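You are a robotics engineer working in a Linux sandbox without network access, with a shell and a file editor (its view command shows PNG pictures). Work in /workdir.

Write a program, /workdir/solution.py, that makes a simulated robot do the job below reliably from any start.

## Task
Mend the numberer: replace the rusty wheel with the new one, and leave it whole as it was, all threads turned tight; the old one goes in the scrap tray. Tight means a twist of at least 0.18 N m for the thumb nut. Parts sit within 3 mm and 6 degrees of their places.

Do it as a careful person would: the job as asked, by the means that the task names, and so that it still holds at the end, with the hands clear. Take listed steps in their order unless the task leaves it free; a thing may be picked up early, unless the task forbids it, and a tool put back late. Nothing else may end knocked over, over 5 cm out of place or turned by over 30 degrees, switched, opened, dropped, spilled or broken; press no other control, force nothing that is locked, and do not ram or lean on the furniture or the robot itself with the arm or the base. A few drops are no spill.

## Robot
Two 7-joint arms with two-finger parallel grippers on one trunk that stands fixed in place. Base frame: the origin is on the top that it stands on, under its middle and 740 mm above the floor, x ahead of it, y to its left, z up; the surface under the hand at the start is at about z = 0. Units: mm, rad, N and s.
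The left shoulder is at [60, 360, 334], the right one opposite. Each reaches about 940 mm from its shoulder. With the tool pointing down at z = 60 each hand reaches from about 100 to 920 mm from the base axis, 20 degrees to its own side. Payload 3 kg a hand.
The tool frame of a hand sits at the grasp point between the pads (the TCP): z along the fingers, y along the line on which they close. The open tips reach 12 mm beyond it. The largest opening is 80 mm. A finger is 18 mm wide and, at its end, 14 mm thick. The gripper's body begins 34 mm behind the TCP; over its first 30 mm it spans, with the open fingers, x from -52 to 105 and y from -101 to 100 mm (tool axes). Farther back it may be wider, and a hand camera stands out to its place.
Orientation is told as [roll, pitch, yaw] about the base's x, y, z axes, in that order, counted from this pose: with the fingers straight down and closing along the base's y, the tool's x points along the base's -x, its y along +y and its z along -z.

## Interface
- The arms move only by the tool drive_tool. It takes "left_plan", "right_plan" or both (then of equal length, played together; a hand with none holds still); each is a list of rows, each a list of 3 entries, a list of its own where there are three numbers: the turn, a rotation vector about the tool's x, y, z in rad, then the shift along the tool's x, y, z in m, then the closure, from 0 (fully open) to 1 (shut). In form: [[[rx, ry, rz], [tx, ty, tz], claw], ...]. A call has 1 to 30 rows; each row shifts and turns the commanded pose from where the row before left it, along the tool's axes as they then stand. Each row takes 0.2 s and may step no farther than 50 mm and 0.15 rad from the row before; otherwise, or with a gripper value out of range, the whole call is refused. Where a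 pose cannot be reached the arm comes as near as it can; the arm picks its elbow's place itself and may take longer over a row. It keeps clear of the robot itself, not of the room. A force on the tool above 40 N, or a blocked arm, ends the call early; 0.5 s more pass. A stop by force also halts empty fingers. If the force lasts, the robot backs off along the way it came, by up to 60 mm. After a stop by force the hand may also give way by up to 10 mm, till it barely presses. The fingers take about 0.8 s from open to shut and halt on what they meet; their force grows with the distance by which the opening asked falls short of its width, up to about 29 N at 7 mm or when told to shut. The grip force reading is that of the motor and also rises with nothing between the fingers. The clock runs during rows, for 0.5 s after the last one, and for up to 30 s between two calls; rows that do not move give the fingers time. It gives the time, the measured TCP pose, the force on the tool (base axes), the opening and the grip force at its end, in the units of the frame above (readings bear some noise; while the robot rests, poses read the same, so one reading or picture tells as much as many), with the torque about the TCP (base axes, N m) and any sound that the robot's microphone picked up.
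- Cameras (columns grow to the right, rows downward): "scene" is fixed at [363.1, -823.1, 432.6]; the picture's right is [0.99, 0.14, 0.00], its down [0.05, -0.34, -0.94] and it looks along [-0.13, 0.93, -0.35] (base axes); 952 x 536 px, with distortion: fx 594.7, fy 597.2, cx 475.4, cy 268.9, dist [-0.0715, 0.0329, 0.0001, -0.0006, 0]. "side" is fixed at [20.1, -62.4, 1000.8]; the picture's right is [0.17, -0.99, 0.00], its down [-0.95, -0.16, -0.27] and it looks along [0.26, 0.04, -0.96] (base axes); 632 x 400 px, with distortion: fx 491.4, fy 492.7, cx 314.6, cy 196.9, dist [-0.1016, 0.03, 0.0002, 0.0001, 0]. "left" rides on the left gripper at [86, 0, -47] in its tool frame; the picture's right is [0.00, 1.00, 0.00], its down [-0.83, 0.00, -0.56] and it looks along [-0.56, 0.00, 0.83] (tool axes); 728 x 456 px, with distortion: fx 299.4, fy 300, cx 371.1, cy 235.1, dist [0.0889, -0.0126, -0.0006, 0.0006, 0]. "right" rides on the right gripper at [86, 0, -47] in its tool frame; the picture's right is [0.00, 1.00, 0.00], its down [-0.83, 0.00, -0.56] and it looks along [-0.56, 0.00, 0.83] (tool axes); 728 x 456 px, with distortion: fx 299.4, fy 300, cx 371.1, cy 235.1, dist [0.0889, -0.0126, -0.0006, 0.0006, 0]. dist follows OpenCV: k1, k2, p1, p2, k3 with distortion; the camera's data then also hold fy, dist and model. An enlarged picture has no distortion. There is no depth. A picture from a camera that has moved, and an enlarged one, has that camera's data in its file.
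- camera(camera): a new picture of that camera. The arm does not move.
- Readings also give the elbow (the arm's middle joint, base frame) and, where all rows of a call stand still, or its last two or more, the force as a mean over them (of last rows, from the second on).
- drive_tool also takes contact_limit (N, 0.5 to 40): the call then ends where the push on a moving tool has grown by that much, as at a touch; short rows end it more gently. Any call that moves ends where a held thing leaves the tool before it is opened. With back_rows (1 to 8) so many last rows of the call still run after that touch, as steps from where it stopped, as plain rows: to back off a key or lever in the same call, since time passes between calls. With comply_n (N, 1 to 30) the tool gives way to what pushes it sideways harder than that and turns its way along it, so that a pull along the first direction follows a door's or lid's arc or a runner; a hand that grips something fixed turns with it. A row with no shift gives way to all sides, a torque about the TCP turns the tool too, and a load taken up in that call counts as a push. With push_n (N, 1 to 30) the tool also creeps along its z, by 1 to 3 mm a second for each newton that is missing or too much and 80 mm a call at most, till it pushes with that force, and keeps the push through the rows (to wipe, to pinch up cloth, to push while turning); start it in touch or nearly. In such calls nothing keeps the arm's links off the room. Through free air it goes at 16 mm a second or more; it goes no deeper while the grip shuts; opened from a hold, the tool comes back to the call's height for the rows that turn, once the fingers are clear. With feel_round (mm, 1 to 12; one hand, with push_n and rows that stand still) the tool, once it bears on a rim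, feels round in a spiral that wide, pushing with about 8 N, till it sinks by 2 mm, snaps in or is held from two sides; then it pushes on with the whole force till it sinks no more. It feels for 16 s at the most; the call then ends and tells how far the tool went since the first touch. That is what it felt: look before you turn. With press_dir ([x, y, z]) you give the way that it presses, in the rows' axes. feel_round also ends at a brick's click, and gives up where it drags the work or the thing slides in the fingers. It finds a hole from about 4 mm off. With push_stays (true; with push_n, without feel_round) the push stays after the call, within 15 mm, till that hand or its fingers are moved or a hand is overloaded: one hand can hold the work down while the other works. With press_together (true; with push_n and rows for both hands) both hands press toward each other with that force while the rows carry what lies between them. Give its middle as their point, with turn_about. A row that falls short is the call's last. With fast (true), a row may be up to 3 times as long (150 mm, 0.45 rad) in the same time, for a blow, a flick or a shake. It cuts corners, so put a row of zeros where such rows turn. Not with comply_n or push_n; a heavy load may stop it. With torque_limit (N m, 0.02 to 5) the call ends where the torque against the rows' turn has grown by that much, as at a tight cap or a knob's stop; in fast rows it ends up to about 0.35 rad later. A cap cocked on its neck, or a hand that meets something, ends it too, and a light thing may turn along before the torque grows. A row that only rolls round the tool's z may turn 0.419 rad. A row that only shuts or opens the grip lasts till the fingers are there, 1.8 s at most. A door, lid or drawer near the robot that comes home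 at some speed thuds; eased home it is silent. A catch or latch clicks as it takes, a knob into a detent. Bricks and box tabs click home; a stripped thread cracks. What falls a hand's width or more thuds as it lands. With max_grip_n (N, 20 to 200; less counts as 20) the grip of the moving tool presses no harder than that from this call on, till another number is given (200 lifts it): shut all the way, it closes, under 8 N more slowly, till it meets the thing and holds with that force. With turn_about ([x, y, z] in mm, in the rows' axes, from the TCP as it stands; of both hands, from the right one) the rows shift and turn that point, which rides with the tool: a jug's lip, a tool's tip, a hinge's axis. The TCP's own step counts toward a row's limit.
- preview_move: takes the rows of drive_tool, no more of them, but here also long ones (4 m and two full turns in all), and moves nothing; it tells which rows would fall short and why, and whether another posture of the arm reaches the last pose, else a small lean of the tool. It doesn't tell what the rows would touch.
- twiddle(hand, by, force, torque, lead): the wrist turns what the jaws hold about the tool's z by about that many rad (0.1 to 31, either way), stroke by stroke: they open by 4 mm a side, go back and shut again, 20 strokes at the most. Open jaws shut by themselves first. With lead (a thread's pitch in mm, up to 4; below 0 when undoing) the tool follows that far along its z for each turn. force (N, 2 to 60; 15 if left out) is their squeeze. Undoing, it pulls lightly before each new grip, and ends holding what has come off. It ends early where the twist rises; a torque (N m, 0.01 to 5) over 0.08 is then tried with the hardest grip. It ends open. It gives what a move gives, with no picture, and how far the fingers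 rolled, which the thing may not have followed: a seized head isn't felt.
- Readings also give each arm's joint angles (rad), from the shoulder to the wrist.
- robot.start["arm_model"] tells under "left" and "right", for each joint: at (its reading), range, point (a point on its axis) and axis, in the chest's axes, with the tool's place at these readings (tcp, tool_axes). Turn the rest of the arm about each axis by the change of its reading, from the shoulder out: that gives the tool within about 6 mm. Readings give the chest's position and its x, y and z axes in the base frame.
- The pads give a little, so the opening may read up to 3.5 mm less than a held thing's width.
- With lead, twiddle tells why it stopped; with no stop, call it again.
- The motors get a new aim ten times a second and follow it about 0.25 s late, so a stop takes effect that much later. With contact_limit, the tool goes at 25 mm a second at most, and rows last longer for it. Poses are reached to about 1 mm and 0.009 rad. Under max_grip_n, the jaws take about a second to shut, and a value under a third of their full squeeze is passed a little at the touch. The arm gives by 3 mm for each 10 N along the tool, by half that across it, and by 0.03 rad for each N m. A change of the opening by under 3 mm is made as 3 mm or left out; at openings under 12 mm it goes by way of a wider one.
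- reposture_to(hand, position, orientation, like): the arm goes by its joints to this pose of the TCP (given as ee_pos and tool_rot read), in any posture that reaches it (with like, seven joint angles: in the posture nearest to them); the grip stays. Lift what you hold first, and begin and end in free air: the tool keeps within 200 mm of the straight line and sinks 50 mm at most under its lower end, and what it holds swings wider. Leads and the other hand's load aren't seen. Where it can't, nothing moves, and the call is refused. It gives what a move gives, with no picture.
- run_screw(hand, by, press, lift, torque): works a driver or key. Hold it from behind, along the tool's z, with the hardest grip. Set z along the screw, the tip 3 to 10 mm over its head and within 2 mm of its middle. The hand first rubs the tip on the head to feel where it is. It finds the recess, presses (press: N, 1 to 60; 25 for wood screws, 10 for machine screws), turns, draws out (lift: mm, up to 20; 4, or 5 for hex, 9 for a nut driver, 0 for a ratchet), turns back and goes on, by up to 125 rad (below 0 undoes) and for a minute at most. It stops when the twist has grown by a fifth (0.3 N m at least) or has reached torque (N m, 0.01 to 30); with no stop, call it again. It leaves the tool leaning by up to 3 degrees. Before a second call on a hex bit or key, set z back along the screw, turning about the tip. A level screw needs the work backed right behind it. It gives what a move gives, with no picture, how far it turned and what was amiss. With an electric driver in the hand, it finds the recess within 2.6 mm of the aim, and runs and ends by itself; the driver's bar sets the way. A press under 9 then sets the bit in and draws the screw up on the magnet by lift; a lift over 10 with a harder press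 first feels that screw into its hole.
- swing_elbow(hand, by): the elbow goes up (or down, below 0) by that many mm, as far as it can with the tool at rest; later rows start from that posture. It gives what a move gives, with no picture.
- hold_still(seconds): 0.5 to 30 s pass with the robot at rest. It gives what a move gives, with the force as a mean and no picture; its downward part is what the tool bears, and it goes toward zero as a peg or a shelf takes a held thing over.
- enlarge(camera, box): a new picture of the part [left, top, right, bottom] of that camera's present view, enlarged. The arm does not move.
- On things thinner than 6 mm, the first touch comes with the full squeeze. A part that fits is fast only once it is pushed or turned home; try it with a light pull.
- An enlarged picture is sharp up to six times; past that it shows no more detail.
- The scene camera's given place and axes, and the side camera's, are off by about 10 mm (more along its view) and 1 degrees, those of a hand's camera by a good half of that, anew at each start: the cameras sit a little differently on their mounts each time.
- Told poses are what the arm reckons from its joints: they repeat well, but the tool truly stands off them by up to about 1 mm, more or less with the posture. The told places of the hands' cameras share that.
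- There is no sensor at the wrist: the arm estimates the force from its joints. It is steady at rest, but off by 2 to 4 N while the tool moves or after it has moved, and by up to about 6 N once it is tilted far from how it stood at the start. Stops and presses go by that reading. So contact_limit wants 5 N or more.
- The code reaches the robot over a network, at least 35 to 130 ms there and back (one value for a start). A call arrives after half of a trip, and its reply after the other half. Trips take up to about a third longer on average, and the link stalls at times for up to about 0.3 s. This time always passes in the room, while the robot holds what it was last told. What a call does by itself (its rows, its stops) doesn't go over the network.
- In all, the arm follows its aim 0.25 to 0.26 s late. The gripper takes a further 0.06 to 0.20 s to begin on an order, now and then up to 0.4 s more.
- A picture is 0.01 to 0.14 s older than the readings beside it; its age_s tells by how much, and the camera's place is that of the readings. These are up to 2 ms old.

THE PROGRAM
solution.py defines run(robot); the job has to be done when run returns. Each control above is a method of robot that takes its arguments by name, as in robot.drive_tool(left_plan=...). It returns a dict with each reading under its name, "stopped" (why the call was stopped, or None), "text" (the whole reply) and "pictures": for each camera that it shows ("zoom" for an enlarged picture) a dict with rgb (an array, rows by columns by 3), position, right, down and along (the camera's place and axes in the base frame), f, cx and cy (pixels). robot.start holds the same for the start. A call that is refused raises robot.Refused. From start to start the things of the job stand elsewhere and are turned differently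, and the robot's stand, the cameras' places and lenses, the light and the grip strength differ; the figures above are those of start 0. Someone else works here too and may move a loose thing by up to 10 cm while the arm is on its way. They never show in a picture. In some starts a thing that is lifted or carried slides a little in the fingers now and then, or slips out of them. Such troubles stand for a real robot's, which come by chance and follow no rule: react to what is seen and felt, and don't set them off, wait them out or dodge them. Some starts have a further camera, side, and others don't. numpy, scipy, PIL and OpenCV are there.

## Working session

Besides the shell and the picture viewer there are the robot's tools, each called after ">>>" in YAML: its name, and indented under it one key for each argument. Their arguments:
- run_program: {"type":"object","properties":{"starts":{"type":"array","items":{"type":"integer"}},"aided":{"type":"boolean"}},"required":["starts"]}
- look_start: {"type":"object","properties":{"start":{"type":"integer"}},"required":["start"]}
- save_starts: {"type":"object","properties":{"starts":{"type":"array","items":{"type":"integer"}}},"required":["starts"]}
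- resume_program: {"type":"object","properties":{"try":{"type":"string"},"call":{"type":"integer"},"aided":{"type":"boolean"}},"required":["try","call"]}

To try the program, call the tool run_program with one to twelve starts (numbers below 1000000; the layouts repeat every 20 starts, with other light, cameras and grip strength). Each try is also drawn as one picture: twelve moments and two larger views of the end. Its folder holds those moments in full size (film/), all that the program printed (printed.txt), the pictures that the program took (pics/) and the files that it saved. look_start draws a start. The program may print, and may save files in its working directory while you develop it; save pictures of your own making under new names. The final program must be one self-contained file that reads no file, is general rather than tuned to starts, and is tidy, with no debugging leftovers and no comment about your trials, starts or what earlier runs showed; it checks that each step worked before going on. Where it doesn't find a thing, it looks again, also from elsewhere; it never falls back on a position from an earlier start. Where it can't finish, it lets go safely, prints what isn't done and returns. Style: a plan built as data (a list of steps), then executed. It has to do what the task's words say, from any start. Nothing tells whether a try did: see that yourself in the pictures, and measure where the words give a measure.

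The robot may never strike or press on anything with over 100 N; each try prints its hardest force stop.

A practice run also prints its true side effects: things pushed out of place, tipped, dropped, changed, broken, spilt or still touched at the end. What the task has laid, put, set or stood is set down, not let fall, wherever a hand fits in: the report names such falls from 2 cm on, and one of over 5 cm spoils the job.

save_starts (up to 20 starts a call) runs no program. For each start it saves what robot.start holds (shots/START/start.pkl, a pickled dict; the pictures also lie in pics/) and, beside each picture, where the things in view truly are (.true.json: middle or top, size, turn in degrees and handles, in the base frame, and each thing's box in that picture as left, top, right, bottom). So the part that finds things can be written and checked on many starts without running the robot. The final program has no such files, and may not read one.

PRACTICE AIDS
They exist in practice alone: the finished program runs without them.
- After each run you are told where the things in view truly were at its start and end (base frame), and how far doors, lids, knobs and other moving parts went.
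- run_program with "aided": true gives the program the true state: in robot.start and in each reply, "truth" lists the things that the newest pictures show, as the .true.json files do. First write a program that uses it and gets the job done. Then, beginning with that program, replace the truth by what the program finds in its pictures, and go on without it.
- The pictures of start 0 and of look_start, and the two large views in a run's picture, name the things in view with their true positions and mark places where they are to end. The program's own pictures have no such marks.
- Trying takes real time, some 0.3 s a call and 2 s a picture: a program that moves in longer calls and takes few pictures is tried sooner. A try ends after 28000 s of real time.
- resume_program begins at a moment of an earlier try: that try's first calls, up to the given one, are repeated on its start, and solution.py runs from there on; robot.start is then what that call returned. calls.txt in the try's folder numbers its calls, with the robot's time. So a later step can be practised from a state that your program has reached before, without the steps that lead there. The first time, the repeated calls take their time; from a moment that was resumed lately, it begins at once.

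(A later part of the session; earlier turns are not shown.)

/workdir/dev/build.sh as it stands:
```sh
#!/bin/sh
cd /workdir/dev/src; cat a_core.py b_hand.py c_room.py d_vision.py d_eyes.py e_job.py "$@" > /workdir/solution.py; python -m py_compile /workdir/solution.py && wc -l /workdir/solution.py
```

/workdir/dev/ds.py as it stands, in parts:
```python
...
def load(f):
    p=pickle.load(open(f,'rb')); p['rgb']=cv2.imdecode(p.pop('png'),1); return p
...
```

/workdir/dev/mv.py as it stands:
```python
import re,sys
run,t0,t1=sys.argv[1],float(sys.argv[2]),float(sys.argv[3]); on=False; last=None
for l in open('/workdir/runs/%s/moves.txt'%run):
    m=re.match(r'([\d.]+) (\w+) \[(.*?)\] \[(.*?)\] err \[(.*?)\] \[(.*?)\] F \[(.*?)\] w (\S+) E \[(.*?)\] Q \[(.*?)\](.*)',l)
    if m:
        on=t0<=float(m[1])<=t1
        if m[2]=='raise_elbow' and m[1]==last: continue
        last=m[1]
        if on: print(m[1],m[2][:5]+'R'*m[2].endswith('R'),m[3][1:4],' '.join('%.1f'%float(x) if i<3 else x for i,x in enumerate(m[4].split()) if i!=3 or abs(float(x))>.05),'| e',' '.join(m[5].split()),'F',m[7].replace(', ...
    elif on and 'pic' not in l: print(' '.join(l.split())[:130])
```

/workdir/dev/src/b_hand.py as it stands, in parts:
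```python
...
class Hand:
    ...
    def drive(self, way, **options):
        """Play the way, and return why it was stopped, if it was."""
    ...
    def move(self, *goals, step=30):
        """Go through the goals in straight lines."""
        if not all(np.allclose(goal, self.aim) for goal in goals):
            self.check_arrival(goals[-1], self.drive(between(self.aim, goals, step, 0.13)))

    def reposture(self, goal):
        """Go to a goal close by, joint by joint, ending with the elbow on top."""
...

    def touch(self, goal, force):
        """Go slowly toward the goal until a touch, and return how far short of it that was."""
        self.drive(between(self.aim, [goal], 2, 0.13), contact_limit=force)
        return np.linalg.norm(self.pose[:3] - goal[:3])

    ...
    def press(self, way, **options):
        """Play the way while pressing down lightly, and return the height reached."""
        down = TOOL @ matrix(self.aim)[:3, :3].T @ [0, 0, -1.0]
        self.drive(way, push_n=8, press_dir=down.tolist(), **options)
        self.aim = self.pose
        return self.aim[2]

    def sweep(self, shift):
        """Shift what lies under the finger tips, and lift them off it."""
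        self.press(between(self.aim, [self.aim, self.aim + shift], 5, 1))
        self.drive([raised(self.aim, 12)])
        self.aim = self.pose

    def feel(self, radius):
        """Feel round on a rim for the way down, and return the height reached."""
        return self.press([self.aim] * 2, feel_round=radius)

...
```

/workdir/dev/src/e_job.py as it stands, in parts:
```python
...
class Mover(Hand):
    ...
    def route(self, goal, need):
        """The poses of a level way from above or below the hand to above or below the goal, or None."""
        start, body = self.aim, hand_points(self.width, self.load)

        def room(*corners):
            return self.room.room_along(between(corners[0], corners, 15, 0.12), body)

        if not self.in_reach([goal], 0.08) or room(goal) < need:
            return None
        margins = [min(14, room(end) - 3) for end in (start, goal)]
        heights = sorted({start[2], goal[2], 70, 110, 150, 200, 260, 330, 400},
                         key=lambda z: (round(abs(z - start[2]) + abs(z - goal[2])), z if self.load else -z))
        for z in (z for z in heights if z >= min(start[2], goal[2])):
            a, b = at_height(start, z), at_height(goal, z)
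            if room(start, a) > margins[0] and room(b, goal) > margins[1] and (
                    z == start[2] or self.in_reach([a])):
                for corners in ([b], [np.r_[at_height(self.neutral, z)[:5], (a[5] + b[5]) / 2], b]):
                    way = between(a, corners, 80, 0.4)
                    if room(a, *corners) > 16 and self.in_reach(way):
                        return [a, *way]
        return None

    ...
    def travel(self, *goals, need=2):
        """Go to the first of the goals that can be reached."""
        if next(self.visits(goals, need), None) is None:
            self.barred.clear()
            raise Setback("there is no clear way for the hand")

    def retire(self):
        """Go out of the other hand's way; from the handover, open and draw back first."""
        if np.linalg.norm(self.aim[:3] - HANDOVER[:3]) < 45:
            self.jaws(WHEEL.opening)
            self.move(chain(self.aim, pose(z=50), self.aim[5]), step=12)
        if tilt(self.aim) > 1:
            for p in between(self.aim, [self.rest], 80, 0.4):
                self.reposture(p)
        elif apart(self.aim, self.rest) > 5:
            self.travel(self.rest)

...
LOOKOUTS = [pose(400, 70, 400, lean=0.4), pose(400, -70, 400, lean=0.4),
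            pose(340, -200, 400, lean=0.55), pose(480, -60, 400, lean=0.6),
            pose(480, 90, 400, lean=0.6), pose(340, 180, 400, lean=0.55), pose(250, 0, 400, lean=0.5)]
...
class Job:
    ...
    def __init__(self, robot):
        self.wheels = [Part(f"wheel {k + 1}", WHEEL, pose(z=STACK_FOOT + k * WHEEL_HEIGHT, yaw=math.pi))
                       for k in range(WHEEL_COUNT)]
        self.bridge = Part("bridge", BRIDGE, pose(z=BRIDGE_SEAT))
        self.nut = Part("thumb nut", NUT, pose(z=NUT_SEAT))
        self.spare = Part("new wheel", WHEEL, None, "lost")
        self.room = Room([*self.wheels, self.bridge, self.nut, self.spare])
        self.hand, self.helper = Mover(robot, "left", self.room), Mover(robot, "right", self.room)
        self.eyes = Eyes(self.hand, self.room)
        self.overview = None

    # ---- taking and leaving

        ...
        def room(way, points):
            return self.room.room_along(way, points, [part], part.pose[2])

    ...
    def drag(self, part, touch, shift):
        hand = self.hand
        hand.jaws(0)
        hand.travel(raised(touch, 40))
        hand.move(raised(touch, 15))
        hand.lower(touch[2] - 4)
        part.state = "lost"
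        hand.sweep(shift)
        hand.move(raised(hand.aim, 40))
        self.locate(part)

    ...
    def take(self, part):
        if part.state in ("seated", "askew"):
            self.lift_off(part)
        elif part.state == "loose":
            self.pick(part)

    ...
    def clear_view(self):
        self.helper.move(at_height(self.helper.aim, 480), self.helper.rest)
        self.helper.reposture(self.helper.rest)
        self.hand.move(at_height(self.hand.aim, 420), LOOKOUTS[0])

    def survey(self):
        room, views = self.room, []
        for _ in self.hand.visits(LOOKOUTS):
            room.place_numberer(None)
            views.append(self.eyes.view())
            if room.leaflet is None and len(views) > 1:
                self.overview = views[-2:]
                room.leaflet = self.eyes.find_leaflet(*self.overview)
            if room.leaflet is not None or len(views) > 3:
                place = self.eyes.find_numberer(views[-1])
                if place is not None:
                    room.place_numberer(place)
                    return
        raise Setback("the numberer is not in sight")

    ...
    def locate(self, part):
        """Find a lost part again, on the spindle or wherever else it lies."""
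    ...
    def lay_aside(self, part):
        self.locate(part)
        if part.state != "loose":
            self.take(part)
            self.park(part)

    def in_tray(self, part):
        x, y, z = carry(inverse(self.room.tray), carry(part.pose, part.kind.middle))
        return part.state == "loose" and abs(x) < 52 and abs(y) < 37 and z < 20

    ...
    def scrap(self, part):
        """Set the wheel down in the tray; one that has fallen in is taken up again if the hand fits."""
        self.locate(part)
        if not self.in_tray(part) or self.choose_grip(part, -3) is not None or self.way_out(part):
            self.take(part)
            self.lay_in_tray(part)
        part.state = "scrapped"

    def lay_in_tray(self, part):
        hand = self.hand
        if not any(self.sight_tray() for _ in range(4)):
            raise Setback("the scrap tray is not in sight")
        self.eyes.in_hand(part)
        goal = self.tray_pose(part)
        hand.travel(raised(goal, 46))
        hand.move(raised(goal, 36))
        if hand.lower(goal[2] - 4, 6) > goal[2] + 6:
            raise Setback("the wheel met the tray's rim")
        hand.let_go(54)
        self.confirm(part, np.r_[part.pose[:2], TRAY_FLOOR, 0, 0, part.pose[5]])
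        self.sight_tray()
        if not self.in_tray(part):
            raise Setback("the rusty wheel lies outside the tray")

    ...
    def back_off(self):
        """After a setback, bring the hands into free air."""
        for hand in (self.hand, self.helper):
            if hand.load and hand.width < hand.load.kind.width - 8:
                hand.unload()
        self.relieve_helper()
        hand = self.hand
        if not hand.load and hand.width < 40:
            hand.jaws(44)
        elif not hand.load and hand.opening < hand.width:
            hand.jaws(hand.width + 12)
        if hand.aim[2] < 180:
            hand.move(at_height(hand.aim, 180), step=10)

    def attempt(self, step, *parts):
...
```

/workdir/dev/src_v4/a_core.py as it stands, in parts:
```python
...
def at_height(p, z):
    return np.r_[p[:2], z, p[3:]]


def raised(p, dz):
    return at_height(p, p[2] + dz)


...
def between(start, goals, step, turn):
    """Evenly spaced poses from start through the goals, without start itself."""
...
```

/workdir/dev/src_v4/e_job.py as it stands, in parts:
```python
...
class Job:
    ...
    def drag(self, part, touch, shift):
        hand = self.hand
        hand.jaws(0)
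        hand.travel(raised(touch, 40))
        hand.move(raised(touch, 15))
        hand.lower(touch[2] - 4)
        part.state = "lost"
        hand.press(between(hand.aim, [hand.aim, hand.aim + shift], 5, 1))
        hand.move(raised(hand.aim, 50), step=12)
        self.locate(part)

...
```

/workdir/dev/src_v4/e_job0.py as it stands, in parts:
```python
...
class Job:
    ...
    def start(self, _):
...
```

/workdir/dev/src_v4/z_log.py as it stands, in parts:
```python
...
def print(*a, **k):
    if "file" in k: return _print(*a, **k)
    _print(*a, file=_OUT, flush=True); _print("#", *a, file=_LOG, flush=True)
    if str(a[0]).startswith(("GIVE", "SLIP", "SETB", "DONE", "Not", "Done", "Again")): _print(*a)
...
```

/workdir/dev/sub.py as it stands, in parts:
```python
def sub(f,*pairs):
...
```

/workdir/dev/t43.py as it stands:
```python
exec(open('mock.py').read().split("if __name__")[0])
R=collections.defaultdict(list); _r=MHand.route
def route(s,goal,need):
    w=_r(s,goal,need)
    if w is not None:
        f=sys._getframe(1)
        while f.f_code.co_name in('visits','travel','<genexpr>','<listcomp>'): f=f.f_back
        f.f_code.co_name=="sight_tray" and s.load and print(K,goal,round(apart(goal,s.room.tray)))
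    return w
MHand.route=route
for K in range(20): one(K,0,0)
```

>>> run_program:
  starts: [55,56,59,62,67,72]
  aided: true

```text
start 55: the program ran to its end; ended at 924 s after 480 calls; force stops 0; side effects: none; picture: runs/034_start55/film.png
truly, at the start (base frame, mm): wheel middle [385.0, -25.0, 36.0], turned -90.0 degrees; wheel middle [385.0, -25.0, 48.0], turned -90.0 degrees; wheel middle [288.0, -171.0, 6.0], turned -156.0 degrees; wheel middle [385.0, -25.0, 72.0], turned -90.0 degrees; wheel middle [385.0, -25.0, 84.0], turned -90.0 degrees; brass bridge middle [406.0, -25.0, 96.0], turned -90.0 degrees; thumb nut middle [385.0, -25.0, 108.0], turned -90.0 degrees; rusty wheel middle [385.0, -25.0, 60.0], turned -90.0 degrees; scrap tray top [323.0, 166.0, 4.0], turned -105.0 degrees; numberer leaflet middle [658.0, -46.0, 133.0], turned -96.0 degrees
truly, at the end (base frame, mm): wheel middle [385.0, -25.0, 36.0], turned -90.0 degrees; wheel middle [385.0, -25.0, 48.0], turned -90.0 degrees; wheel middle [385.0, -26.0, 60.0], turned -90.0 degrees; wheel middle [385.0, -26.0, 72.0], turned -90.0 degrees; wheel middle [385.0, -25.0, 84.0], turned -90.0 degrees; brass bridge middle [406.0, -25.0, 96.0], turned -90.0 degrees; thumb nut middle [385.0, -25.0, 108.0], turned -116.0 degrees; rusty wheel middle [323.0, 161.0, 10.0], turned -43.0 degrees; scrap tray top [324.0, 160.0, 4.0], turned -105.0 degrees; scrap tray middle [324.0, 160.0, 16.0], turned -105.0 degrees; numberer leaflet middle [658.0, -46.0, 133.0], turned -96.0 degrees
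Again, as emulated drop.
Again, as the fingers met something above the wheel 3.
Again, as the wheel 5 has left the fingers.
Done: the numberer is mended and the rusty wheel lies in the scrap tray.

start 56: the program ran to its end; ended at 844 s after 386 calls; force stops 0; side effects: none; picture: runs/034_start56/film.png
truly, at the start (base frame, mm): wheel middle [385.0, -25.0, 36.0], turned -90.0 degrees; wheel middle [385.0, -25.0, 48.0], turned -90.0 degrees; wheel middle [367.0, -228.0, 6.0], turned -72.0 degrees; wheel middle [385.0, -25.0, 72.0], turned -90.0 degrees; wheel middle [385.0, -25.0, 84.0], turned -90.0 degrees; brass bridge middle [406.0, -25.0, 96.0], turned -90.0 degrees; thumb nut middle [385.0, -25.0, 108.0], turned -90.0 degrees; rusty wheel middle [385.0, -25.0, 60.0], turned -90.0 degrees; scrap tray top [373.0, 234.0, 4.0], turned -108.0 degrees; numberer leaflet middle [653.0, 42.0, 133.0], turned -90.0 degrees
truly, at the end (base frame, mm): wheel middle [385.0, -25.0, 36.0], turned -90.0 degrees; wheel middle [385.0, -25.0, 48.0], turned -90.0 degrees; wheel middle [385.0, -25.0, 60.0], turned -90.0 degrees; wheel middle [385.0, -25.0, 72.0], turned -90.0 degrees; wheel middle [385.0, -25.0, 84.0], turned -90.0 degrees; brass bridge middle [406.0, -25.0, 96.0], turned -90.0 degrees; thumb nut middle [385.0, -25.0, 108.0], turned -110.0 degrees; rusty wheel middle [372.0, 232.0, 10.0], turned -7.0 degrees; scrap tray top [372.0, 233.0, 4.0], turned -108.0 degrees; numberer leaflet middle [653.0, 42.0, 133.0], turned -90.0 degrees; scrap tray middle [372.0, 233.0, 16.0], turned -108.0 degrees
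Again, as emulated drop.
Done: the numberer is mended and the rusty wheel lies in the scrap tray.

start 59: the program ran to its end; ended at 872 s after 435 calls; force stops 0; side effects: none; picture: runs/034_start59/film.png
truly, at the start (base frame, mm): wheel middle [235.0, 25.0, 36.0], turned -90.0 degrees; wheel middle [235.0, 25.0, 48.0], turned -90.0 degrees; wheel middle [214.0, -82.0, 6.0], turned -38.0 degrees; wheel middle [235.0, 25.0, 72.0], turned -90.0 degrees; wheel middle [235.0, 25.0, 84.0], turned -90.0 degrees; brass bridge middle [256.0, 25.0, 96.0], turned -90.0 degrees; thumb nut middle [235.0, 25.0, 108.0], turned -90.0 degrees; rusty wheel middle [235.0, 25.0, 60.0], turned -90.0 degrees; scrap tray top [295.0, 358.0, 4.0], turned -56.0 degrees; numberer leaflet middle [462.0, -71.0, 133.0], turned -97.0 degrees; scrap tray middle [295.0, 358.0, 16.0], turned -56.0 degrees
truly, at the end (base frame, mm): wheel middle [235.0, 25.0, 36.0], turned -90.0 degrees; wheel middle [235.0, 25.0, 48.0], turned -90.0 degrees; wheel middle [235.0, 25.0, 60.0], turned -90.0 degrees; wheel middle [235.0, 25.0, 72.0], turned -91.0 degrees; wheel middle [235.0, 25.0, 84.0], turned -90.0 degrees; brass bridge middle [256.0, 25.0, 96.0], turned -90.0 degrees; thumb nut middle [235.0, 25.0, 108.0], turned -96.0 degrees; rusty wheel middle [305.0, 364.0, 10.0], turned 65.0 degrees; scrap tray top [295.0, 357.0, 4.0], turned -56.0 degrees; numberer leaflet middle [462.0, -71.0, 133.0], turned -97.0 degrees
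Again, as a move was stopped.
Again, as there is no clear way for the hand.
Again, as the thumb nut has left the fingers.
Again, as emulated drop.
Again, as the wheel 4 does not sit in its place.
Done: the numberer is mended and the rusty wheel lies in the scrap tray.

start 62: the program ran to its end; ended at 811 s after 377 calls; force stops 0; side effects: none; picture: runs/034_start62/film.png
truly, at the start (base frame, mm): wheel middle [335.0, -75.0, 36.0], turned -90.0 degrees; wheel middle [335.0, -75.0, 48.0], turned -90.0 degrees; wheel middle [289.0, -205.0, 6.0], turned -162.0 degrees; wheel middle [335.0, -75.0, 72.0], turned -90.0 degrees; wheel middle [335.0, -75.0, 84.0], turned -90.0 degrees; brass bridge middle [356.0, -75.0, 96.0], turned -90.0 degrees; thumb nut middle [335.0, -75.0, 108.0], turned -90.0 degrees; rusty wheel middle [335.0, -75.0, 60.0], turned -90.0 degrees; scrap tray top [234.0, 200.0, 4.0], turned -118.0 degrees; numberer leaflet middle [577.0, 29.0, 133.0], turned -80.0 degrees
truly, at the end (base frame, mm): wheel middle [335.0, -75.0, 36.0], turned -90.0 degrees; wheel middle [335.0, -75.0, 48.0], turned -90.0 degrees; wheel middle [335.0, -75.0, 60.0], turned -90.0 degrees; wheel middle [335.0, -75.0, 72.0], turned -90.0 degrees; wheel middle [335.0, -75.0, 84.0], turned -90.0 degrees; brass bridge middle [356.0, -75.0, 96.0], turned -90.0 degrees; thumb nut middle [335.0, -75.0, 108.0], turned -115.0 degrees; rusty wheel middle [234.0, 199.0, 10.0], turned -21.0 degrees; scrap tray top [234.0, 200.0, 4.0], turned -118.0 degrees; numberer leaflet middle [577.0, 29.0, 133.0], turned -80.0 degrees; scrap tray middle [234.0, 200.0, 16.0], turned -118.0 degrees
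Again, as emulated drop.
Done: the numberer is mended and the rusty wheel lies in the scrap tray.

start 67: the program ran to its end; ended at 853 s after 393 calls; force stops 0; side effects: none; picture: runs/034_start67/film.png
truly, at the start (base frame, mm): wheel middle [335.0, -75.0, 36.0], turned -90.0 degrees; wheel middle [335.0, -75.0, 48.0], turned -90.0 degrees; wheel middle [270.0, -228.0, 6.0], turned 45.0 degrees; wheel middle [335.0, -75.0, 72.0], turned -90.0 degrees; wheel middle [335.0, -75.0, 84.0], turned -90.0 degrees; brass bridge middle [356.0, -75.0, 96.0], turned -90.0 degrees; thumb nut middle [335.0, -75.0, 108.0], turned -90.0 degrees; rusty wheel middle [335.0, -75.0, 60.0], turned -90.0 degrees; scrap tray top [217.0, 212.0, 4.0], turned -87.0 degrees; numberer leaflet middle [571.0, -116.0, 133.0], turned -95.0 degrees; scrap tray middle [217.0, 212.0, 16.0], turned -87.0 degrees
truly, at the end (base frame, mm): wheel middle [335.0, -75.0, 36.0], turned -90.0 degrees; wheel middle [335.0, -75.0, 48.0], turned -90.0 degrees; wheel middle [335.0, -75.0, 60.0], turned -90.0 degrees; wheel middle [335.0, -76.0, 72.0], turned -90.0 degrees; wheel middle [335.0, -75.0, 84.0], turned -90.0 degrees; brass bridge middle [356.0, -75.0, 96.0], turned -90.0 degrees; thumb nut middle [335.0, -75.0, 108.0], turned -114.0 degrees; rusty wheel middle [215.0, 193.0, 10.0], turned -7.0 degrees; scrap tray top [218.0, 212.0, 4.0], turned -87.0 degrees; numberer leaflet middle [571.0, -116.0, 133.0], turned -95.0 degrees; scrap tray middle [218.0, 212.0, 16.0], turned -87.0 degrees
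Again, as emulated drop.
Again, as a move fell short.
Again, as a move fell short.
Done: the numberer is mended and the rusty wheel lies in the scrap tray.

start 72: the program ran to its end; ended at 989 s after 594 calls; force stops 0; side effects: none; picture: runs/034_start72/film.png
truly, at the start (base frame, mm): wheel middle [285.0, -25.0, 36.0], turned -90.0 degrees; wheel middle [285.0, -25.0, 48.0], turned -90.0 degrees; wheel middle [150.0, -210.0, 6.0], turned 15.0 degrees; wheel middle [285.0, -25.0, 72.0], turned -90.0 degrees; wheel middle [285.0, -25.0, 84.0], turned -90.0 degrees; brass bridge middle [306.0, -25.0, 96.0], turned -90.0 degrees; thumb nut middle [285.0, -25.0, 108.0], turned -90.0 degrees; rusty wheel middle [285.0, -25.0, 60.0], turned -90.0 degrees; scrap tray top [413.0, 299.0, 4.0], turned -102.0 degrees; numberer leaflet middle [511.0, -110.0, 133.0], turned -77.0 degrees; scrap tray middle [413.0, 299.0, 16.0], turned -102.0 degrees
truly, at the end (base frame, mm): wheel middle [285.0, -25.0, 36.0], turned -90.0 degrees; wheel middle [285.0, -25.0, 48.0], turned -90.0 degrees; wheel middle [150.0, -210.0, 6.0], turned 15.0 degrees; wheel middle [160.0, 174.0, 6.0], turned -18.0 degrees; wheel middle [260.0, 150.0, 6.0], turned -90.0 degrees; brass bridge middle [243.0, -116.0, 7.0], turned 106.0 degrees; thumb nut middle [335.0, -176.0, 9.0], turned -92.0 degrees; rusty wheel middle [401.0, 207.0, 10.0], turned -5.0 degrees; scrap tray top [414.0, 185.0, 4.0], turned -100.0 degrees; scrap tray middle [414.0, 185.0, 16.0], turned -100.0 degrees; numberer leaflet middle [511.0, -110.0, 133.0], turned -77.0 degrees
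Again, as the bridge has left the fingers.
Again, as emulated drop.
Again, as a move fell short.
Again, as a move fell short.
Again, as the fingers met something above the wheel 3.
Again, as the fingers met something above the wheel 3.
Again, as the fingers met something above the wheel 3.
Again, as a move fell short.
Again, as a move fell short.
Again, as the fingers met something above the wheel 3.
Again, as the fingers met something above the wheel 3.
Again, as the fingers met something above the wheel 3.
Again, as the fingers met something above the wheel 3.
Not done, as the fingers met something above the wheel 3: scrap the rusty wheel; put on the new wheel; put on the wheel 4; put on the wheel 5; put on the bridge; put on the thumb nut; tighten the thumb nut
```

```bash
cd /workdir/dev; f() { python mv.py $1 $2 $3 ${4:-60} | sed "s/\[('head pan[^]]*\])*\]*//; s/ Q[-0-9. ]*//; s/ E [-0-9 ]*//; s/ | e [-0-9. ]* F / F /" ; }; grep -n "emulated" ../runs/034_start72/moves.txt; f 034_start72 0 2000 | awk '/emulated/{p=1} p' | grep -v "repos\|STEP locate\|STEP back" | cut -c1-120 | head -110
```

```text
219:# Again, as emulated drop.
# Again, as emulated drop.
394.3 drive  402.6 332.8 117.4 0.36 -0.75 F -0.8 0.3 -1.0 w 72.2
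396.4 drive  402.6 332.8 180.0 0.36 -0.75 F -0.4 -0.1 -0.9 w 72.2
# STEP scrap ('wheel 3', 'lost', '') 396.4
403.2 drive  285.2 -25.2 165.0 0.5 -0.6 F -0.4 -0.1 0.3 w 72.2
# fit [283.57 -24.3 45.59 -0.04 -0.05 3.36] 0.0 from [285.2 -25.17 54. 3.14]
# fit [281.05 -22.61 92.22 -0.03 -0.1 3.41] 0.0 from [285.2 -25.17 90. 3.14]
404.8 drive  285.2 -25.2 165.0 0.5 -0.6 F -0.4 -0.1 0.2 w 80.0
407.1 drive  285.2 -25.2 400.0 0.5 -0.6 F -1.7 0.1 -1.4 w 80.0
# find_tray None
# fit [355.52 245.41 -0. 0. -0. 0.53] 0.0 from [363. 225. 0. 0.]
# fit [ 119.04 -418.7 -0. 0. 0. 0.16] 0.0 from [ 141. -402. 0. 0.]
# fit [ 224.19 -114.1 0.02 -0. 0. 0.58] 0.16 from [216. -96. 0. 0.]
# fit [ 152.7 -203.54 -0. 0. 0. -0.12] 0.0 from [ 156. -177. 0. 0.]
# fit [ 99.27 -278.71 -0. -0. -0. 0.3 ] 0.0 from [ 111. -261. 0. 0.]
# fit [334.29 -55.31 17.5 -0. 0. 0.43] 0.0 from [303.2 -25.2 17.5 -0. ]
# fit [406.6 329.88 4. -0. -0. 1.44] 0.77 from [413.14 298.65 4. 1.35]
# STEP drag ('wheel 3', 'loose', '') 409.5
417.6 drive  250.0 0.0 400.0 0.5 0. F 0.4 -0.8 -0.4 w 0.0
426.1 drive  406.7 330.8 70.1 0.2 1.44 F -0.8 -0.9 -0.8 w 0.0
427.0 drive  406.7 330.8 45.1 0.2 1.44 F -0.9 -0.6 -0.2 w 0.0
429.6 drive con 406.7 330.8 30.0 0.2 1.44 F -1.9 0.2 -1.1 w 0.0stopped in row 10 (left hand): the force on the tool chan
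431.9 drive pus 395.2 303.0 30.0 0.2 1.44 F 0.1 2.9 8.4 w 0.0
432.7 drive  396.1 304.3 41.6 0.2 1.44 F -0.1 -0.6 -1.2 w 0.0
433.8 drive  395.1 302.3 78.7 0.2 1.44 F -0.4 0.0 -1.7 w 0.0
435.4 drive  395.1 302.3 78.7 0.2 1.44 F -1.3 0.0 -1.1 w 80.0
438.3 drive  395.1 302.3 400.0 0.2 1.44 F -1.6 -0.9 -1.4 w 80.0
# find_tray [406.93 281.47 0. -0. 0. 1.36]
# fit [416.51 79.48 0. 0. -0. -0. ] 0.0 from [441. 105. 0. 0.]
# fit [427.08 77.08 0.01 0. 0. 0.21] 0.0 from [399. 90. 0. 0.]
# fit [ 224.59 -118.82 -0.01 -0. -0. 0.12] 0.13 from [222. -96. 0. 0.]
# fit [ 152.42 -202.47 0. 0. 0. 0.21] 0.0 from [ 156. -177. 0. 0.]
# fit [123.34 342.45 0. -0. -0. 0.31] 0.0 from [144. 360. 0. 0.]
# fit [444.31 215.87 0. -0. 0. 0.31] 0.0 from [420. 192. 0. 0.]
# fit [285.75 -37.29 17.5 0. 0. 0.31] 0.0 from [303.2 -25.2 17.5 -0. ]
# fit [395.58 304.46 4.01 0. -0. 1.57] 0.72 from [406.93 281.47 4. 1.36]
448.8 drive  340.0 180.0 400.0 0.55 0. F -0.4 0.6 -0.4 w 58.0
458.1 drive  394.6 301.6 55.1 0.66 -1.89 F -0.1 -0.8 -0.3 w 58.0
# fit [395.18 304.64 4.18 0. 0. 1.45] 0.74 from [395.58 304.46 4. 1.57]
459.3 drive  394.0 301.9 40.1 0.66 -2. F 1.2 -1.2 16.3 w 58.0
# Again, as a move fell short.
462.8 drive  394.1 300.7 180.0 0.66 -2.01 F -0.9 0.5 -1.1 w 58.0
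# Again, as a move fell short.
463.6 drive  392.3 303.2 180.0 0.66 -2. F -0.1 -0.4 -1.2 w 58.0
465.3 drive  392.3 303.2 330.0 0.66 -2. F 0.2 -0.9 -1.1 w 58.0
# STEP scrap ('wheel 3', 'loose', '') 470.3
# STEP drag ('wheel 3', 'loose', '') 470.3
479.4 drive  350.0 0.0 330.0 0.3 -0.8 F -0.9 -0.3 -1.3 w 0.0
487.2 drive  395.1 303.8 70.1 0.2 -1.69 F 0.0 -1.6 -0.5 w 0.0
488.1 drive  395.1 303.8 45.1 0.2 -1.69 F -0.5 -0.5 -0.4 w 0.0
490.7 drive con 395.1 303.8 30.1 0.2 -1.69 F -1.0 0.3 1.1 w 0.0stopped in row 10 (left hand): the force on the tool chan
492.3 drive pus 400.8 289.9 30.1 0.2 -1.69 F -0.3 2.9 8.6 w 0.0
493.1 drive  400.8 290.6 41.8 0.2 -1.69 F 0.3 -0.7 -1.7 w 0.0
494.2 drive  400.4 290.2 79.3 0.2 -1.69 F -1.1 -0.1 -1.7 w 0.0
495.8 drive  400.4 290.2 79.3 0.2 -1.69 F -0.8 -0.2 -1.5 w 79.6
498.7 drive  400.4 290.2 400.0 0.2 -1.69 F -0.4 -0.3 0.1 w 79.6
# find_tray [412.6 269.69 0. -0. 0. 1.35]
# fit [424.01 76.25 0.01 0. 0. 0. ] 0.0 from [435. 102. 0. 0.]
# fit [ 224.63 -118.58 0. 0. 0. 0.11] 0.14 from [219. -96. 0. 0.]
# fit [ 158.02 -188.59 0. -0. 0. 0.44] 0.0 from [ 156. -174. 0. 0.]
# fit [ 119.91 -322.59 0.01 -0. -0. 0.49] 0.0 from [ 141. -348. 0. 0.]
# fit [446.11 202.61 -0. 0. -0. 0.47] 0.0 from [420. 177. 0. 0.]
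# fit [124.17 346.64 0.01 -0. -0. 0.25] 0.0 from [144. 369. 0. 0.]
# fit [285.71 -37.17 17.5 0. 0. 0.31] 0.0 from [303.2 -25.2 17.5 -0. ]
# fit [400.79 292.68 4.01 0. -0. 1.51] 0.72 from [412.6 269.69 4. 1.35]
510.9 drive  340.0 180.0 400.0 0.55 0. F 0.2 0.7 0.5 w 58.4
516.7 drive  403.1 290.8 55.1 0.66 -0.69 F 0.0 0.2 -0.2 w 58.4
# fit [400.35 293.11 3.94 0. 0. 1.43] 0.7 from [400.79 292.68 4. 1.51]
517.9 drive  402.5 291.1 40.1 0.66 -0.77 F -0.6 0.6 -0.8 w 58.4
520.6 drive con 402.5 291.1 26.8 0.66 -0.77 F -1.9 0.6 2.2 w 58.4stopped in row 10 (left hand): the force on the tool ch
# Again, as the fingers met something above the wheel 3.
522.0 drive  402.5 291.1 26.8 0.66 -0.77 F -2.1 0.9 3.6 w 70.2
525.8 drive  402.5 291.1 180.0 0.66 -0.77 F -0.4 0.9 -1.7 w 70.6
527.5 drive  402.5 291.1 330.0 0.66 -0.77 F -0.9 0.6 -1.0 w 70.6
# STEP scrap ('wheel 3', 'loose', '') 531.9
# STEP drag ('wheel 3', 'loose', '') 531.9
539.8 drive  350.0 0.0 330.0 0.3 -0.8 F -0.3 0.0 -0.3 w 0.0
549.0 drive  400.5 294.0 70.1 0.2 1.43 F -0.3 -0.4 0.4 w 0.0
549.9 drive  400.5 294.0 45.1 0.2 1.43 F -0.7 -0.2 -0.8 w 0.0
552.4 drive con 400.5 294.0 30.0 0.2 1.43 F 0.3 -0.7 -0.2 w 0.0stopped in row 10 (left hand): the force on the tool chan
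554.1 drive pus 406.2 280.2 30.0 0.2 1.43 F -3.3 2.2 7.6 w 0.0
554.9 drive  405.9 281.6 41.2 0.2 1.43 F -0.7 0.6 -1.4 w 0.0
556.0 drive  406.7 280.6 79.0 0.2 1.43 F -0.2 -0.6 -1.7 w 0.0
557.8 drive  406.7 280.6 79.0 0.2 1.43 F -0.1 -0.5 -1.5 w 79.8
560.8 drive  406.7 280.6 400.0 0.2 1.43 F -0.4 -0.6 -1.9 w 79.8
# find_tray [416.73 258.96 0. -0. 0. 1.33]
# fit [451.48 82.78 0. 0. 0. 0.47] 0.0 from [441. 105. 0. 0.]
# fit [381.54 67.09 -0. -0. 0. 0.28] 0.0 from [393. 87. 0. 0.]
# fit [ 224.47 -118.67 -0. 0. 0. 0.11] 0.13 from [222. -96. 0. 0.]
# fit [ 157.57 -188.66 -0.01 -0. 0. 0.1 ] 0.0 from [ 156. -174. 0. 0.]
# fit [ 116.54 -317.87 -0. 0. 0. 0.31] 0.0 from [ 141. -345. 0. 0.]
# fit [124.15 347.83 0.01 0. -0. 0.26] 0.0 from [144. 369. 0. 0.]
# fit [285.16 -37.27 17.5 0. 0. -0. ] 0.0 from [303.2 -25.2 17.5 -0. ]
# fit [405.56 281.98 3.99 0. 0. 1.49] 0.72 from [416.73 258.96 4. 1.33]
570.5 drive  340.0 180.0 400.0 0.55 0. F -0.3 1.5 -0.6 w 58.0
582.4 drive  403.0 280.4 55.1 0.66 -2.59 F -1.2 -0.3 -0.7 w 58.0
# fit [405.48 282.26 3.96 -0. 0. 1.42] 0.71 from [405.56 281.98 4. 1.49]
583.6 drive  402.8 280.9 40.1 0.66 -2.67 F -0.7 -0.7 -0.9 w 58.0
585.6 drive con 402.8 280.9 33.4 0.66 -2.67 F -0.8 -1.9 -0.1 w 57.7stopped in row 7 (left hand): the force on the tool c
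# Again, as the fingers met something above the wheel 3.
589.3 drive  402.8 280.9 180.0 0.66 -2.67 F -1.2 -0.8 -1.5 w 58.0
591.0 drive  402.8 280.9 330.0 0.66 -2.67 F -1.3 -1.2 -2.1 w 58.0
# STEP scrap ('wheel 3', 'loose', '') 597.6
# STEP drag ('wheel 3', 'loose', '') 597.6
605.4 drive  350.0 0.0 330.0 0.3 -0.8 F -0.6 0.5 0.0 w 0.0
614.6 drive  405.6 283.2 70.1 0.2 1.42 F -0.3 -0.4 -1.6 w 0.0
615.4 drive  405.6 283.2 45.1 0.2 1.42 F -0.3 -0.3 -1.1 w 0.0
618.0 drive con 405.6 283.2 29.9 0.2 1.42 F -0.9 -0.7 -0.9 w 0.0stopped in row 9 (left hand): the force on the tool chan
619.6 drive pus 411.4 269.3 29.9 0.2 1.42 F -3.0 1.9 9.7 w 0.0
620.4 drive  411.8 271.0 41.7 0.2 1.42 F -0.3 0.6 -0.8 w 0.0
```

```bash
cd /workdir/dev; f() { python mv.py $1 $2 $3 ${4:-60} | sed "s/\[('head pan[^]]*\])*\]*//" ; };  f 034_start59 0 2000 200 | grep -B5 -A14 "was stopped" | cut -c1-300
```

```text
4.6 driveR  398.6 -329.6 527.0 -0. 0. | e 0. 0. 0. F -0.6 0.9 0.2 w 80.2 E -17 -524 606 Q 0.91 -0.8 -0.5 2.17 -0.36 1.71 0.5 stopped in row 16 (right hand): the arm was blocked (forearm on something outside); the commanded pose is now the measured one [('the right forearm leant on something, up to 6
# Again, as a move was stopped.
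# STEP back_off 0.0
# Again, as there is no clear way for the hand.
# STEP back_off 0.0
5.4 driveR  398.6 -329.6 550.0 -0. 0. | e 0. -0.1 0.2 F -0.4 0.5 -1.8 w 80.2 E -13 -517 611 Q 0.91 -0.78 -0.48 2.09 -0.34 1.75 0.48 [('hardest press of base, trunk or arm so far', '59 N')]
7.2 reposR  379.3 -389.8 550.0 -0. 0. | e -0.5 0.1 -0.6 F -0.4 2.2 2.0 w 80.2 E -77 -425 623 Q 0.31 -0.73 -0.24 2.15 -0.16 1.71 0.1 [('hardest press of base, trunk or arm so far', '59 N')]
8.3 reposR  360.0 -450.0 550.0 0. 0. | e -0.3 0.1 0.4 F 0.0 0.9 0.7 w 80.2 E -94 -398 620 Q 0.12 -0.75 -0.24 2.15 -0.16 1.72 -0.09 [('hardest press of base, trunk or arm so far', '59 N')]
9.2 drive  459.3 378.1 369.0 0. 0. | e 0.1 -0.1 0. F -1.8 -0.8 0.6 w 80.2 E -13 358 652 Q -0.03 -0.48 -0.01 2.46 -0.01 1.16 -0.04 [('hardest press of base, trunk or arm so far', '59 N')]
10.3 repos  437.4 302.5 369.0 0.06 -0.16 | e -0.44 -0.78 0.5 F -0.7 -0.4 1.4 w 80.2 E -20 371 651 Q 0.15 -0.5 0.01 2.46 -0. 1.24 -0. [('hardest press of base, trunk or arm so far', '59 N')]
11.4 repos  415.6 226.9 369.0 0.12 -0.32 | e -0.28 -0.66 0.1 F -0.5 0.0 0.9 w 80.2 E -6 383 653 Q 0.35 -0.47 0.01 2.43 0.01 1.3 0.04 [('hardest press of base, trunk or arm so far', '59 N')]
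12.7 repos  393.7 151.2 369.0 0.18 -0.48 | e -0.42 -0.34 -0.1 F -0.6 1.5 0.6 w 80.2 E 24 382 658 Q 0.55 -0.38 0. 2.34 0.02 1.37 0.07 [('hardest press of base, trunk or arm so far', '59 N')]
13.8 repos  371.9 75.6 369.0 0.24 -0.64 | e -0.36 0.08 0.2 F -0.9 1.2 0.1 w 80.2 E 59 360 661 Q 0.72 -0.26 0.01 2.22 0.02 1.43 0.08 [('hardest press of base, trunk or arm so far', '59 N')]
14.8 repos  350.0 0.0 369.0 0.3 -0.8 | e -0.4 -0.3 0.1 F -0.8 1.0 1.2 w 80.2 E 91 318 656 Q 0.79 -0.1 0.09 2.04 0.03 1.5 0.07 [('hardest press of base, trunk or arm so far', '59 N')]
15.8 drive  350.0 0.0 330.0 0.3 -0.8 | e -0.1 -0. -0.2 F -0.3 0.3 0.6 w 80.2 E 96 312 655 Q 0.78 -0.07 0.1 2.12 0.03 1.4 0.07 [('hardest press of base, trunk or arm so far', '59 N')]
17.6 driveR  360.0 -450.0 550.0 0. 0. | e -0.5 0.2 -0.3 F 0.6 1.8 -0.7 w 80.2 E -94 -396 620 Q 0.11 -0.75 -0.23 2.16 -0.16 1.72 -0.09 [('hardest press of base, trunk or arm so far', '59 N')]
```

```bash
cd /workdir/dev; for s in 55 56 59 62 67; do echo $s; awk '/emulated/{p=1} /STEP fit/{p=0} p' ../runs/034_start$s/out.txt | grep -E "STEP (drag|pick)|Again|find_tray \[|fit .* 0\.[6-9]" | cut -c1-100 | tr -s ' '; done; python - <<'E'
import pickle,glob,numpy as np
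for f in sorted(glob.glob('/workdir/shots/*/start.pkl'),key=lambda f:int(f.split('/')[-2]))[:40]:
    S=pickle.load(open(f,'rb')); print(f.split('/')[-2],np.round(S['right_ee_pos']),np.round(S['right_elbow']),np.round(S['right_joint angles'][:3],2),np.round(S['left_ee_pos']),np.round(S['left_elbow']))
E
grep -l "leant" ../runs/03[234]*/moves.txt; for d in ../runs/03[34]*; do grep -m2 "driveR\|repostureR" $d/moves.txt | sed 's/.* E \(\[[^]]*\]\).*/\1/' | tr '\n' ' '; echo $d; done
```

```text
55
Again, as emulated drop.
 find_tray [323.09 167.61 0. 0. 0. 1.32]
 fit [307.09 204.43 3.98 0. 0. 1.54] 0.67 from [323.09 167.61 4. 1.32]
STEP pick ('wheel 3', 'loose', '') 379.0
STEP drag ('wheel 3', 'loose', '') 379.0
 find_tray [323.17 162.04 0. 0. -0. 1.32]
 fit [309.25 176.41 4.01 -0. 0. 1.41] 0.64 from [323.17 162.04 4. 1.32]
 fit [308.4 176.48 4.07 -0. 0. 1.57] 0.64 from [309.25 176.41 4. 1.41]
Again, as the fingers met something above the wheel 3.
STEP pick ('wheel 3', 'loose', '') 441.9
STEP drag ('wheel 3', 'loose', '') 441.9
 find_tray [323.94 160.02 0. 0. -0. 1.32]
 fit [305.29 162.47 4.01 -0. 0. 1.44] 0.64 from [323.94 160.02 4. 1.32]
 fit [305.14 162.6 4.21 -0. 0. 1.55] 0.65 from [305.29 162.47 4. 1.44]
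 find_tray [323.04 159.82 0. 0. -0. 1.32]
 fit [322.19 160.56 4.17 -0. 0. 0.82] 0.68 from [322.73 159.86 4. 0.82]
 find_tray [323.9 159.87 0. 0. -0. 1.32]
56
Again, as emulated drop.
 find_tray [373.76 233.35 0. -0. 0. 1.26]
 fit [368.84 263.65 3.97 -0. 0. 1.46] 0.75 from [373.76 233.35 4. 1.26]
STEP pick ('wheel 3', 'loose', '') 400.1
STEP drag ('wheel 3', 'loose', '') 400.1
 find_tray [373.08 231.68 0. 0. 0. 1.26]
 fit [359.61 239.98 4.02 0. 0. 1.45] 0.75 from [373.08 231.68 4. 1.26]
 fit [359.06 240.15 4.4 -0. 0. 1.44] 0.76 from [359.61 239.98 4. 1.45]
 find_tray [373.78 231.26 0. -0. -0. 1.26]
 fit [373.17 231.11 4.36 -0. 0. 1.44] 0.77 from [373.52 231.59 4. 1.44]
 find_tray [373.58 231.19 0. -0. -0. 1.26]
59
Again, as emulated drop.
 find_tray [292.66 359.01 0. 0. 0. 2.17]
 fit [306.15 365.05 3.99 -0. -0. 2.71] 0.75 from [292.66 359.01 4. 2.17]
STEP pick ('wheel 3', 'loose', '') 427.2
 fit [305.95 364.48 4.03 -0. 0. 2.69] 0.77 from [306.15 365.05 4. 2.71]
 find_tray [294.43 357.05 0. -0. -0. 2.15]
 fit [304.22 363.55 3.87 -0. -0. 2.7 ] 0.78 from [304.69 363.86 4. 2.7 ]
 find_tray [294.46 357.42 0. -0. -0. 2.15]
62
Again, as emulated drop.
 find_tray [234.35 201.87 0. -0. 0. 1.08]
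 fit [246.39 194. 3.95 -0. 0. 1.46] 0.77 from [234.35 201.87 4. 1.08]
STEP pick ('wheel 3', 'loose', '') 394.2
 fit [245.68 194.17 4.18 -0. 0. 1.44] 0.77 from [246.39 194. 4. 1.46]
 find_tray [234.64 199.47 0. 0. -0. 1.08]
 fit [234.31 199.8 4.25 -0. 0. 1.19] 0.77 from [234.61 199.81 4. 1.2 ]
 find_tray [234.56 199.35 0. 0. -0. 1.08]
67
Again, as emulated drop.
 find_tray [216.45 211.89 0. 0. 0. 1.62]
 fit [229.47 212.7 3.99 0. 0. 1.95] 0.78 from [216.45 211.89 4. 1.62]
STEP pick ('wheel 3', 'loose', '') 399.9
 fit [229.79 212.87 3.85 0. 0. 1.97] 0.79 from [229.47 212.7 4. 1.95]
Again, as a move fell short.
Again, as a move fell short.
STEP pick ('wheel 3', 'loose', '') 436.6
 fit [229.83 212.78 4.05 0. 0. 1.95] 0.76 from [229.79 212.87 4. 1.97]
 find_tray [216.68 212.45 0. -0. 0. 1.62]
 fit [215.48 192.44 4.15 0. 0. 1.45] 0.75 from [218.12 190.11 4. 1.42]
 find_tray [218.07 212.09 0. 0. 0. 1.62]
0 [ 478. -197.  305.] [  86. -428.  652.] [ 1.11 -0.35 -0.7 ] [519. 244. 378.] [ 58. 351. 660.]
1 [ 583. -300.  326.] [ 125. -352.  654.] [ 0.06 -0.05  0.05] [522. 231. 392.] [ 61. 349. 660.]
2 [ 473. -299.  298.] [  28. -358.  659.] [ 0.09 -0.35  0.06] [589. 197. 330.] [145. 334. 648.]
3 [ 559. -216.  303.] [ 123. -340.  654.] [ 0.18 -0.05  0.1 ] [548. 145. 364.] [115. 334. 655.]
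4 [ 602. -313.  307.] [ 147. -352.  649.] [0.07 0.02 0.02] [632. 252. 372.] [165. 342. 643.]
5 [ 573. -235.  292.] [ 136. -341.  651.] [ 0.16 -0.01  0.08] [562. 158. 355.] [126. 333. 653.]
6 [ 456. -358.  335.] [  -8. -358.  653.] [-0.01 -0.47  0.01] [594. 196. 398.] [137. 336. 651.]
7 [ 588. -329.  356.] [ 119. -356.  655.] [ 0.04 -0.07  0.02] [527.  86. 361.] [120. 323. 653.]
8 [ 490. -274.  305.] [  46. -355.  660.] [ 0.12 -0.3   0.08] [570. 187. 365.] [123. 337. 654.]
9 [ 535. -306.  363.] [  68. -353.  660.] [ 0.03 -0.23  0.08] [531. 126. 363.] [108. 333. 656.]
10 [ 554. -244.  318.] [ 107. -346.  657.] [ 0.13 -0.1   0.1 ] [572. 197. 327.] [131. 337. 652.]
11 [ 479. -210.  356.] [  32. -350.  659.] [ 0.16 -0.33  0.17] [640. 235. 385.] [173. 338. 640.]
12 [ 544. -194.  374.] [  96. -344.  658.] [ 0.24 -0.14  0.08] [625. 252. 308.] [173. 341. 640.]
13 [ 533. -255.  350.] [  75. -350.  660.] [ 0.12 -0.2   0.09] [526. 200. 302.] [ 97. 343. 658.]
14 [ 539. -302.  337.] [  78. -353.  660.] [ 0.04 -0.2   0.07] [642. 226. 366.] [179. 335. 637.]
15 [ 527. -298.  379.] [  57. -354.  661.] [ 0.05 -0.26  0.07] [654. 188. 362.] [197. 324. 628.]
16 [ 569. -335.  375.] [  96. -357.  659.] [ 0.01 -0.14  0.04] [486. 229. 360.] [ 32. 352. 659.]
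17 [ 524. -204.  301.] [  96. -344.  658.] [ 0.23 -0.14  0.09] [529. 246. 399.] [ 64. 349. 660.]
18 [ 617. -291.  326.] [ 156. -349.  646.] [0.08 0.04 0.04] [529. 159. 364.] [ 94. 341. 658.]
19 [ 547. -116.  331.] [ 132. -324.  650.] [ 0.38 -0.    0.08] [448. 330. 308.] [ -7. 360. 654.]
../runs/034_start59/moves.txt
[ -90. -369.  624.] [ -93. -394.  621.] ../runs/033_start42
[ -92. -377.  622.] [ -92. -395.  621.] ../runs/033_start43
[ -91. -371.  623.] [ -93. -397.  620.] ../runs/033_start49
[ -90. -361.  624.] [ -93. -398.  620.] ../runs/033_start50
[ -94. -394.  620.] [ -92. -394.  621.] ../runs/033_start51
[ -92. -383.  622.] [ -93. -396.  621.] ../runs/033_start52
[ -91. -368.  623.] [ -93. -394.  621.] ../runs/033_start53
[ -92. -376.  623.] [ -93. -397.  620.] ../runs/033_start54
[ -87. -354.  625.] [ -93. -397.  620.] ../runs/034_start55
[ -93. -389.  621.] [ -93. -398.  620.] ../runs/034_start56
[ -17. -524.  606.] [ -13. -517.  611.] ../runs/034_start59
[ -90. -360.  624.] [ -93. -397.  620.] ../runs/034_start62
[ -89. -358.  625.] [ -93. -397.  620.] ../runs/034_start67
[ -90. -373.  624.] [ -93. -395.  621.] ../runs/034_start72
```

```bash
cd /workdir/dev; python - <<'E'
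from sub import sub
sub('b_hand.py',
(("    def sweep(self, shift):","    def feel("),'''    def rise(self, z):
        """Go straight up from whatever the hand bears on."""
        self.drive(between(self.aim, [at_height(self.aim, z)], 10, 0.13))
        self.aim = self.pose

'''),
('''    def touch(self, goal, force):''','''    def glide(self, goal):
        """Go to a goal in a nearly straight line, with the elbow on top all the way."""
        for p in between(self.aim, [goal], 80, 0.4):
            self.reposture(p)

    def touch(self, goal, force):'''))
sub('e_job.py',
('''            for p in between(self.aim, [self.rest], 80, 0.4):
                self.reposture(p)
''','''            self.glide(self.rest)
'''),
('''        hand.sweep(shift)
        hand.move(raised(hand.aim, 40))
''','''        hand.press(between(hand.aim, [hand.aim, hand.aim + shift], 5, 1))
        hand.rise(touch[2] + 50)
'''),
("            hand.move(at_height(hand.aim, 180), step=10)\n","            hand.rise(180)\n"),
(("        self.helper.move(at_height(self.helper.aim, 480)","    def survey"),'''        for hand, goal in ((self.helper, self.helper.rest), (self.hand, LOOKOUTS[0])):
            hand.move(at_height(hand.aim, 410))
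            hand.reposture(hand.aim)
            hand.glide(goal)

'''),
("        self.overview = None\n","        self.overview = None\n        self.retakes = 0\n"),
(('''        """Set the wheel down in the tray; one''','''            self.take(part)
            self.lay_in_tray(part)'''),'''        """Set the wheel down in the tray. If it has fallen in, try twice to take it up and do so after all."""
        self.locate(part)
        self.retakes += self.in_tray(part)
        if not self.in_tray(part) or self.retakes <= 2:
'''),
("        hand.travel(raised(goal, 46))\n        hand.move(raised(goal, 36))\n","        hand.travel(raised(goal, 40))\n"),
("                    if room(a, *corners) > 16 and","                    if room(a, *corners) > np.clip(margins[1], 9, 14) and"),
("margins = [min(14, room(end) - 3) for end in (start, goal)]","margins = [min(14, room(end) - 2) for end in (start, goal)]"))
E
./build.sh z_log.py; sed -i 's/f.f_code.co_name=="sight_tray" and s.load and print(K,goal,round(apart(goal,s.room.tray)))/f.f_code.co_name=="lay_in_tray" and print(K,[round(p[2]-goal[2]) for p in w])/' t43.py;  OMP_NUM_THREADS=1 timeout 570 python t43.py
```

```text
1624 /workdir/solution.py
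0 0 OK 260 8 5s [] {'0 [43, 43, 43, 43]': 1}
1 0 OK 264 8 5s [] {'1 [0, 0, 0]': 1}
2 0 OK 252 8 4s [] {'2 [0, 0, 0, 0]': 1}
3 0 OK 263 8 5s ['drag'] {'3 [0, 0, 0, 0]': 1}
4 0 OK 254 8 5s [] {'4 [0, 0, 0, 0]': 1}
5 0 OK 243 8 3s [] {'5 [43, 43, 43]': 1}
6 0 OK 250 8 3s [] {'6 [43, 43, 43, 43]': 1}
7 0 OK 245 8 5s [] {'7 [0, 0, 0, 0, 0]': 1}
8 0 OK 257 8 5s [] {'8 [0, 0, 0, 0, 0]': 1}
9 0 OK 249 8 2s [] {'9 [0, 0, 0, 0]': 1}
10 0 OK 267 8 5s [] {'10 [0, 0, 0]': 1}
11 0 OK 244 8 2s [] {'11 [0, 0, 0, 0]': 1}
12 0 OK 281 8 7s [] {'12 [43, 43, 43, 43, 43]': 1}
13 0 OK 249 8 3s [] {'13 [0, 0, 0, 0]': 1}
14 0 OK 242 8 2s [] {'14 [43, 43, 43, 43]': 1}
15 0 OK 236 8 2s [] {'15 [43, 43, 43, 43]': 1}
16 0 OK 237 8 3s [] {'16 [43, 43, 43, 43]': 1}
17 0 OK 244 8 2s [] {'17 [0, 0, 0]': 1}
18 0 OK 244 8 2s [] {'18 [0, 0, 0, 0, 0]': 1}
19 0 OK 281 7 9s [] {'19 [0, 0, 0, 0, 0, 0, 0]': 1}
```

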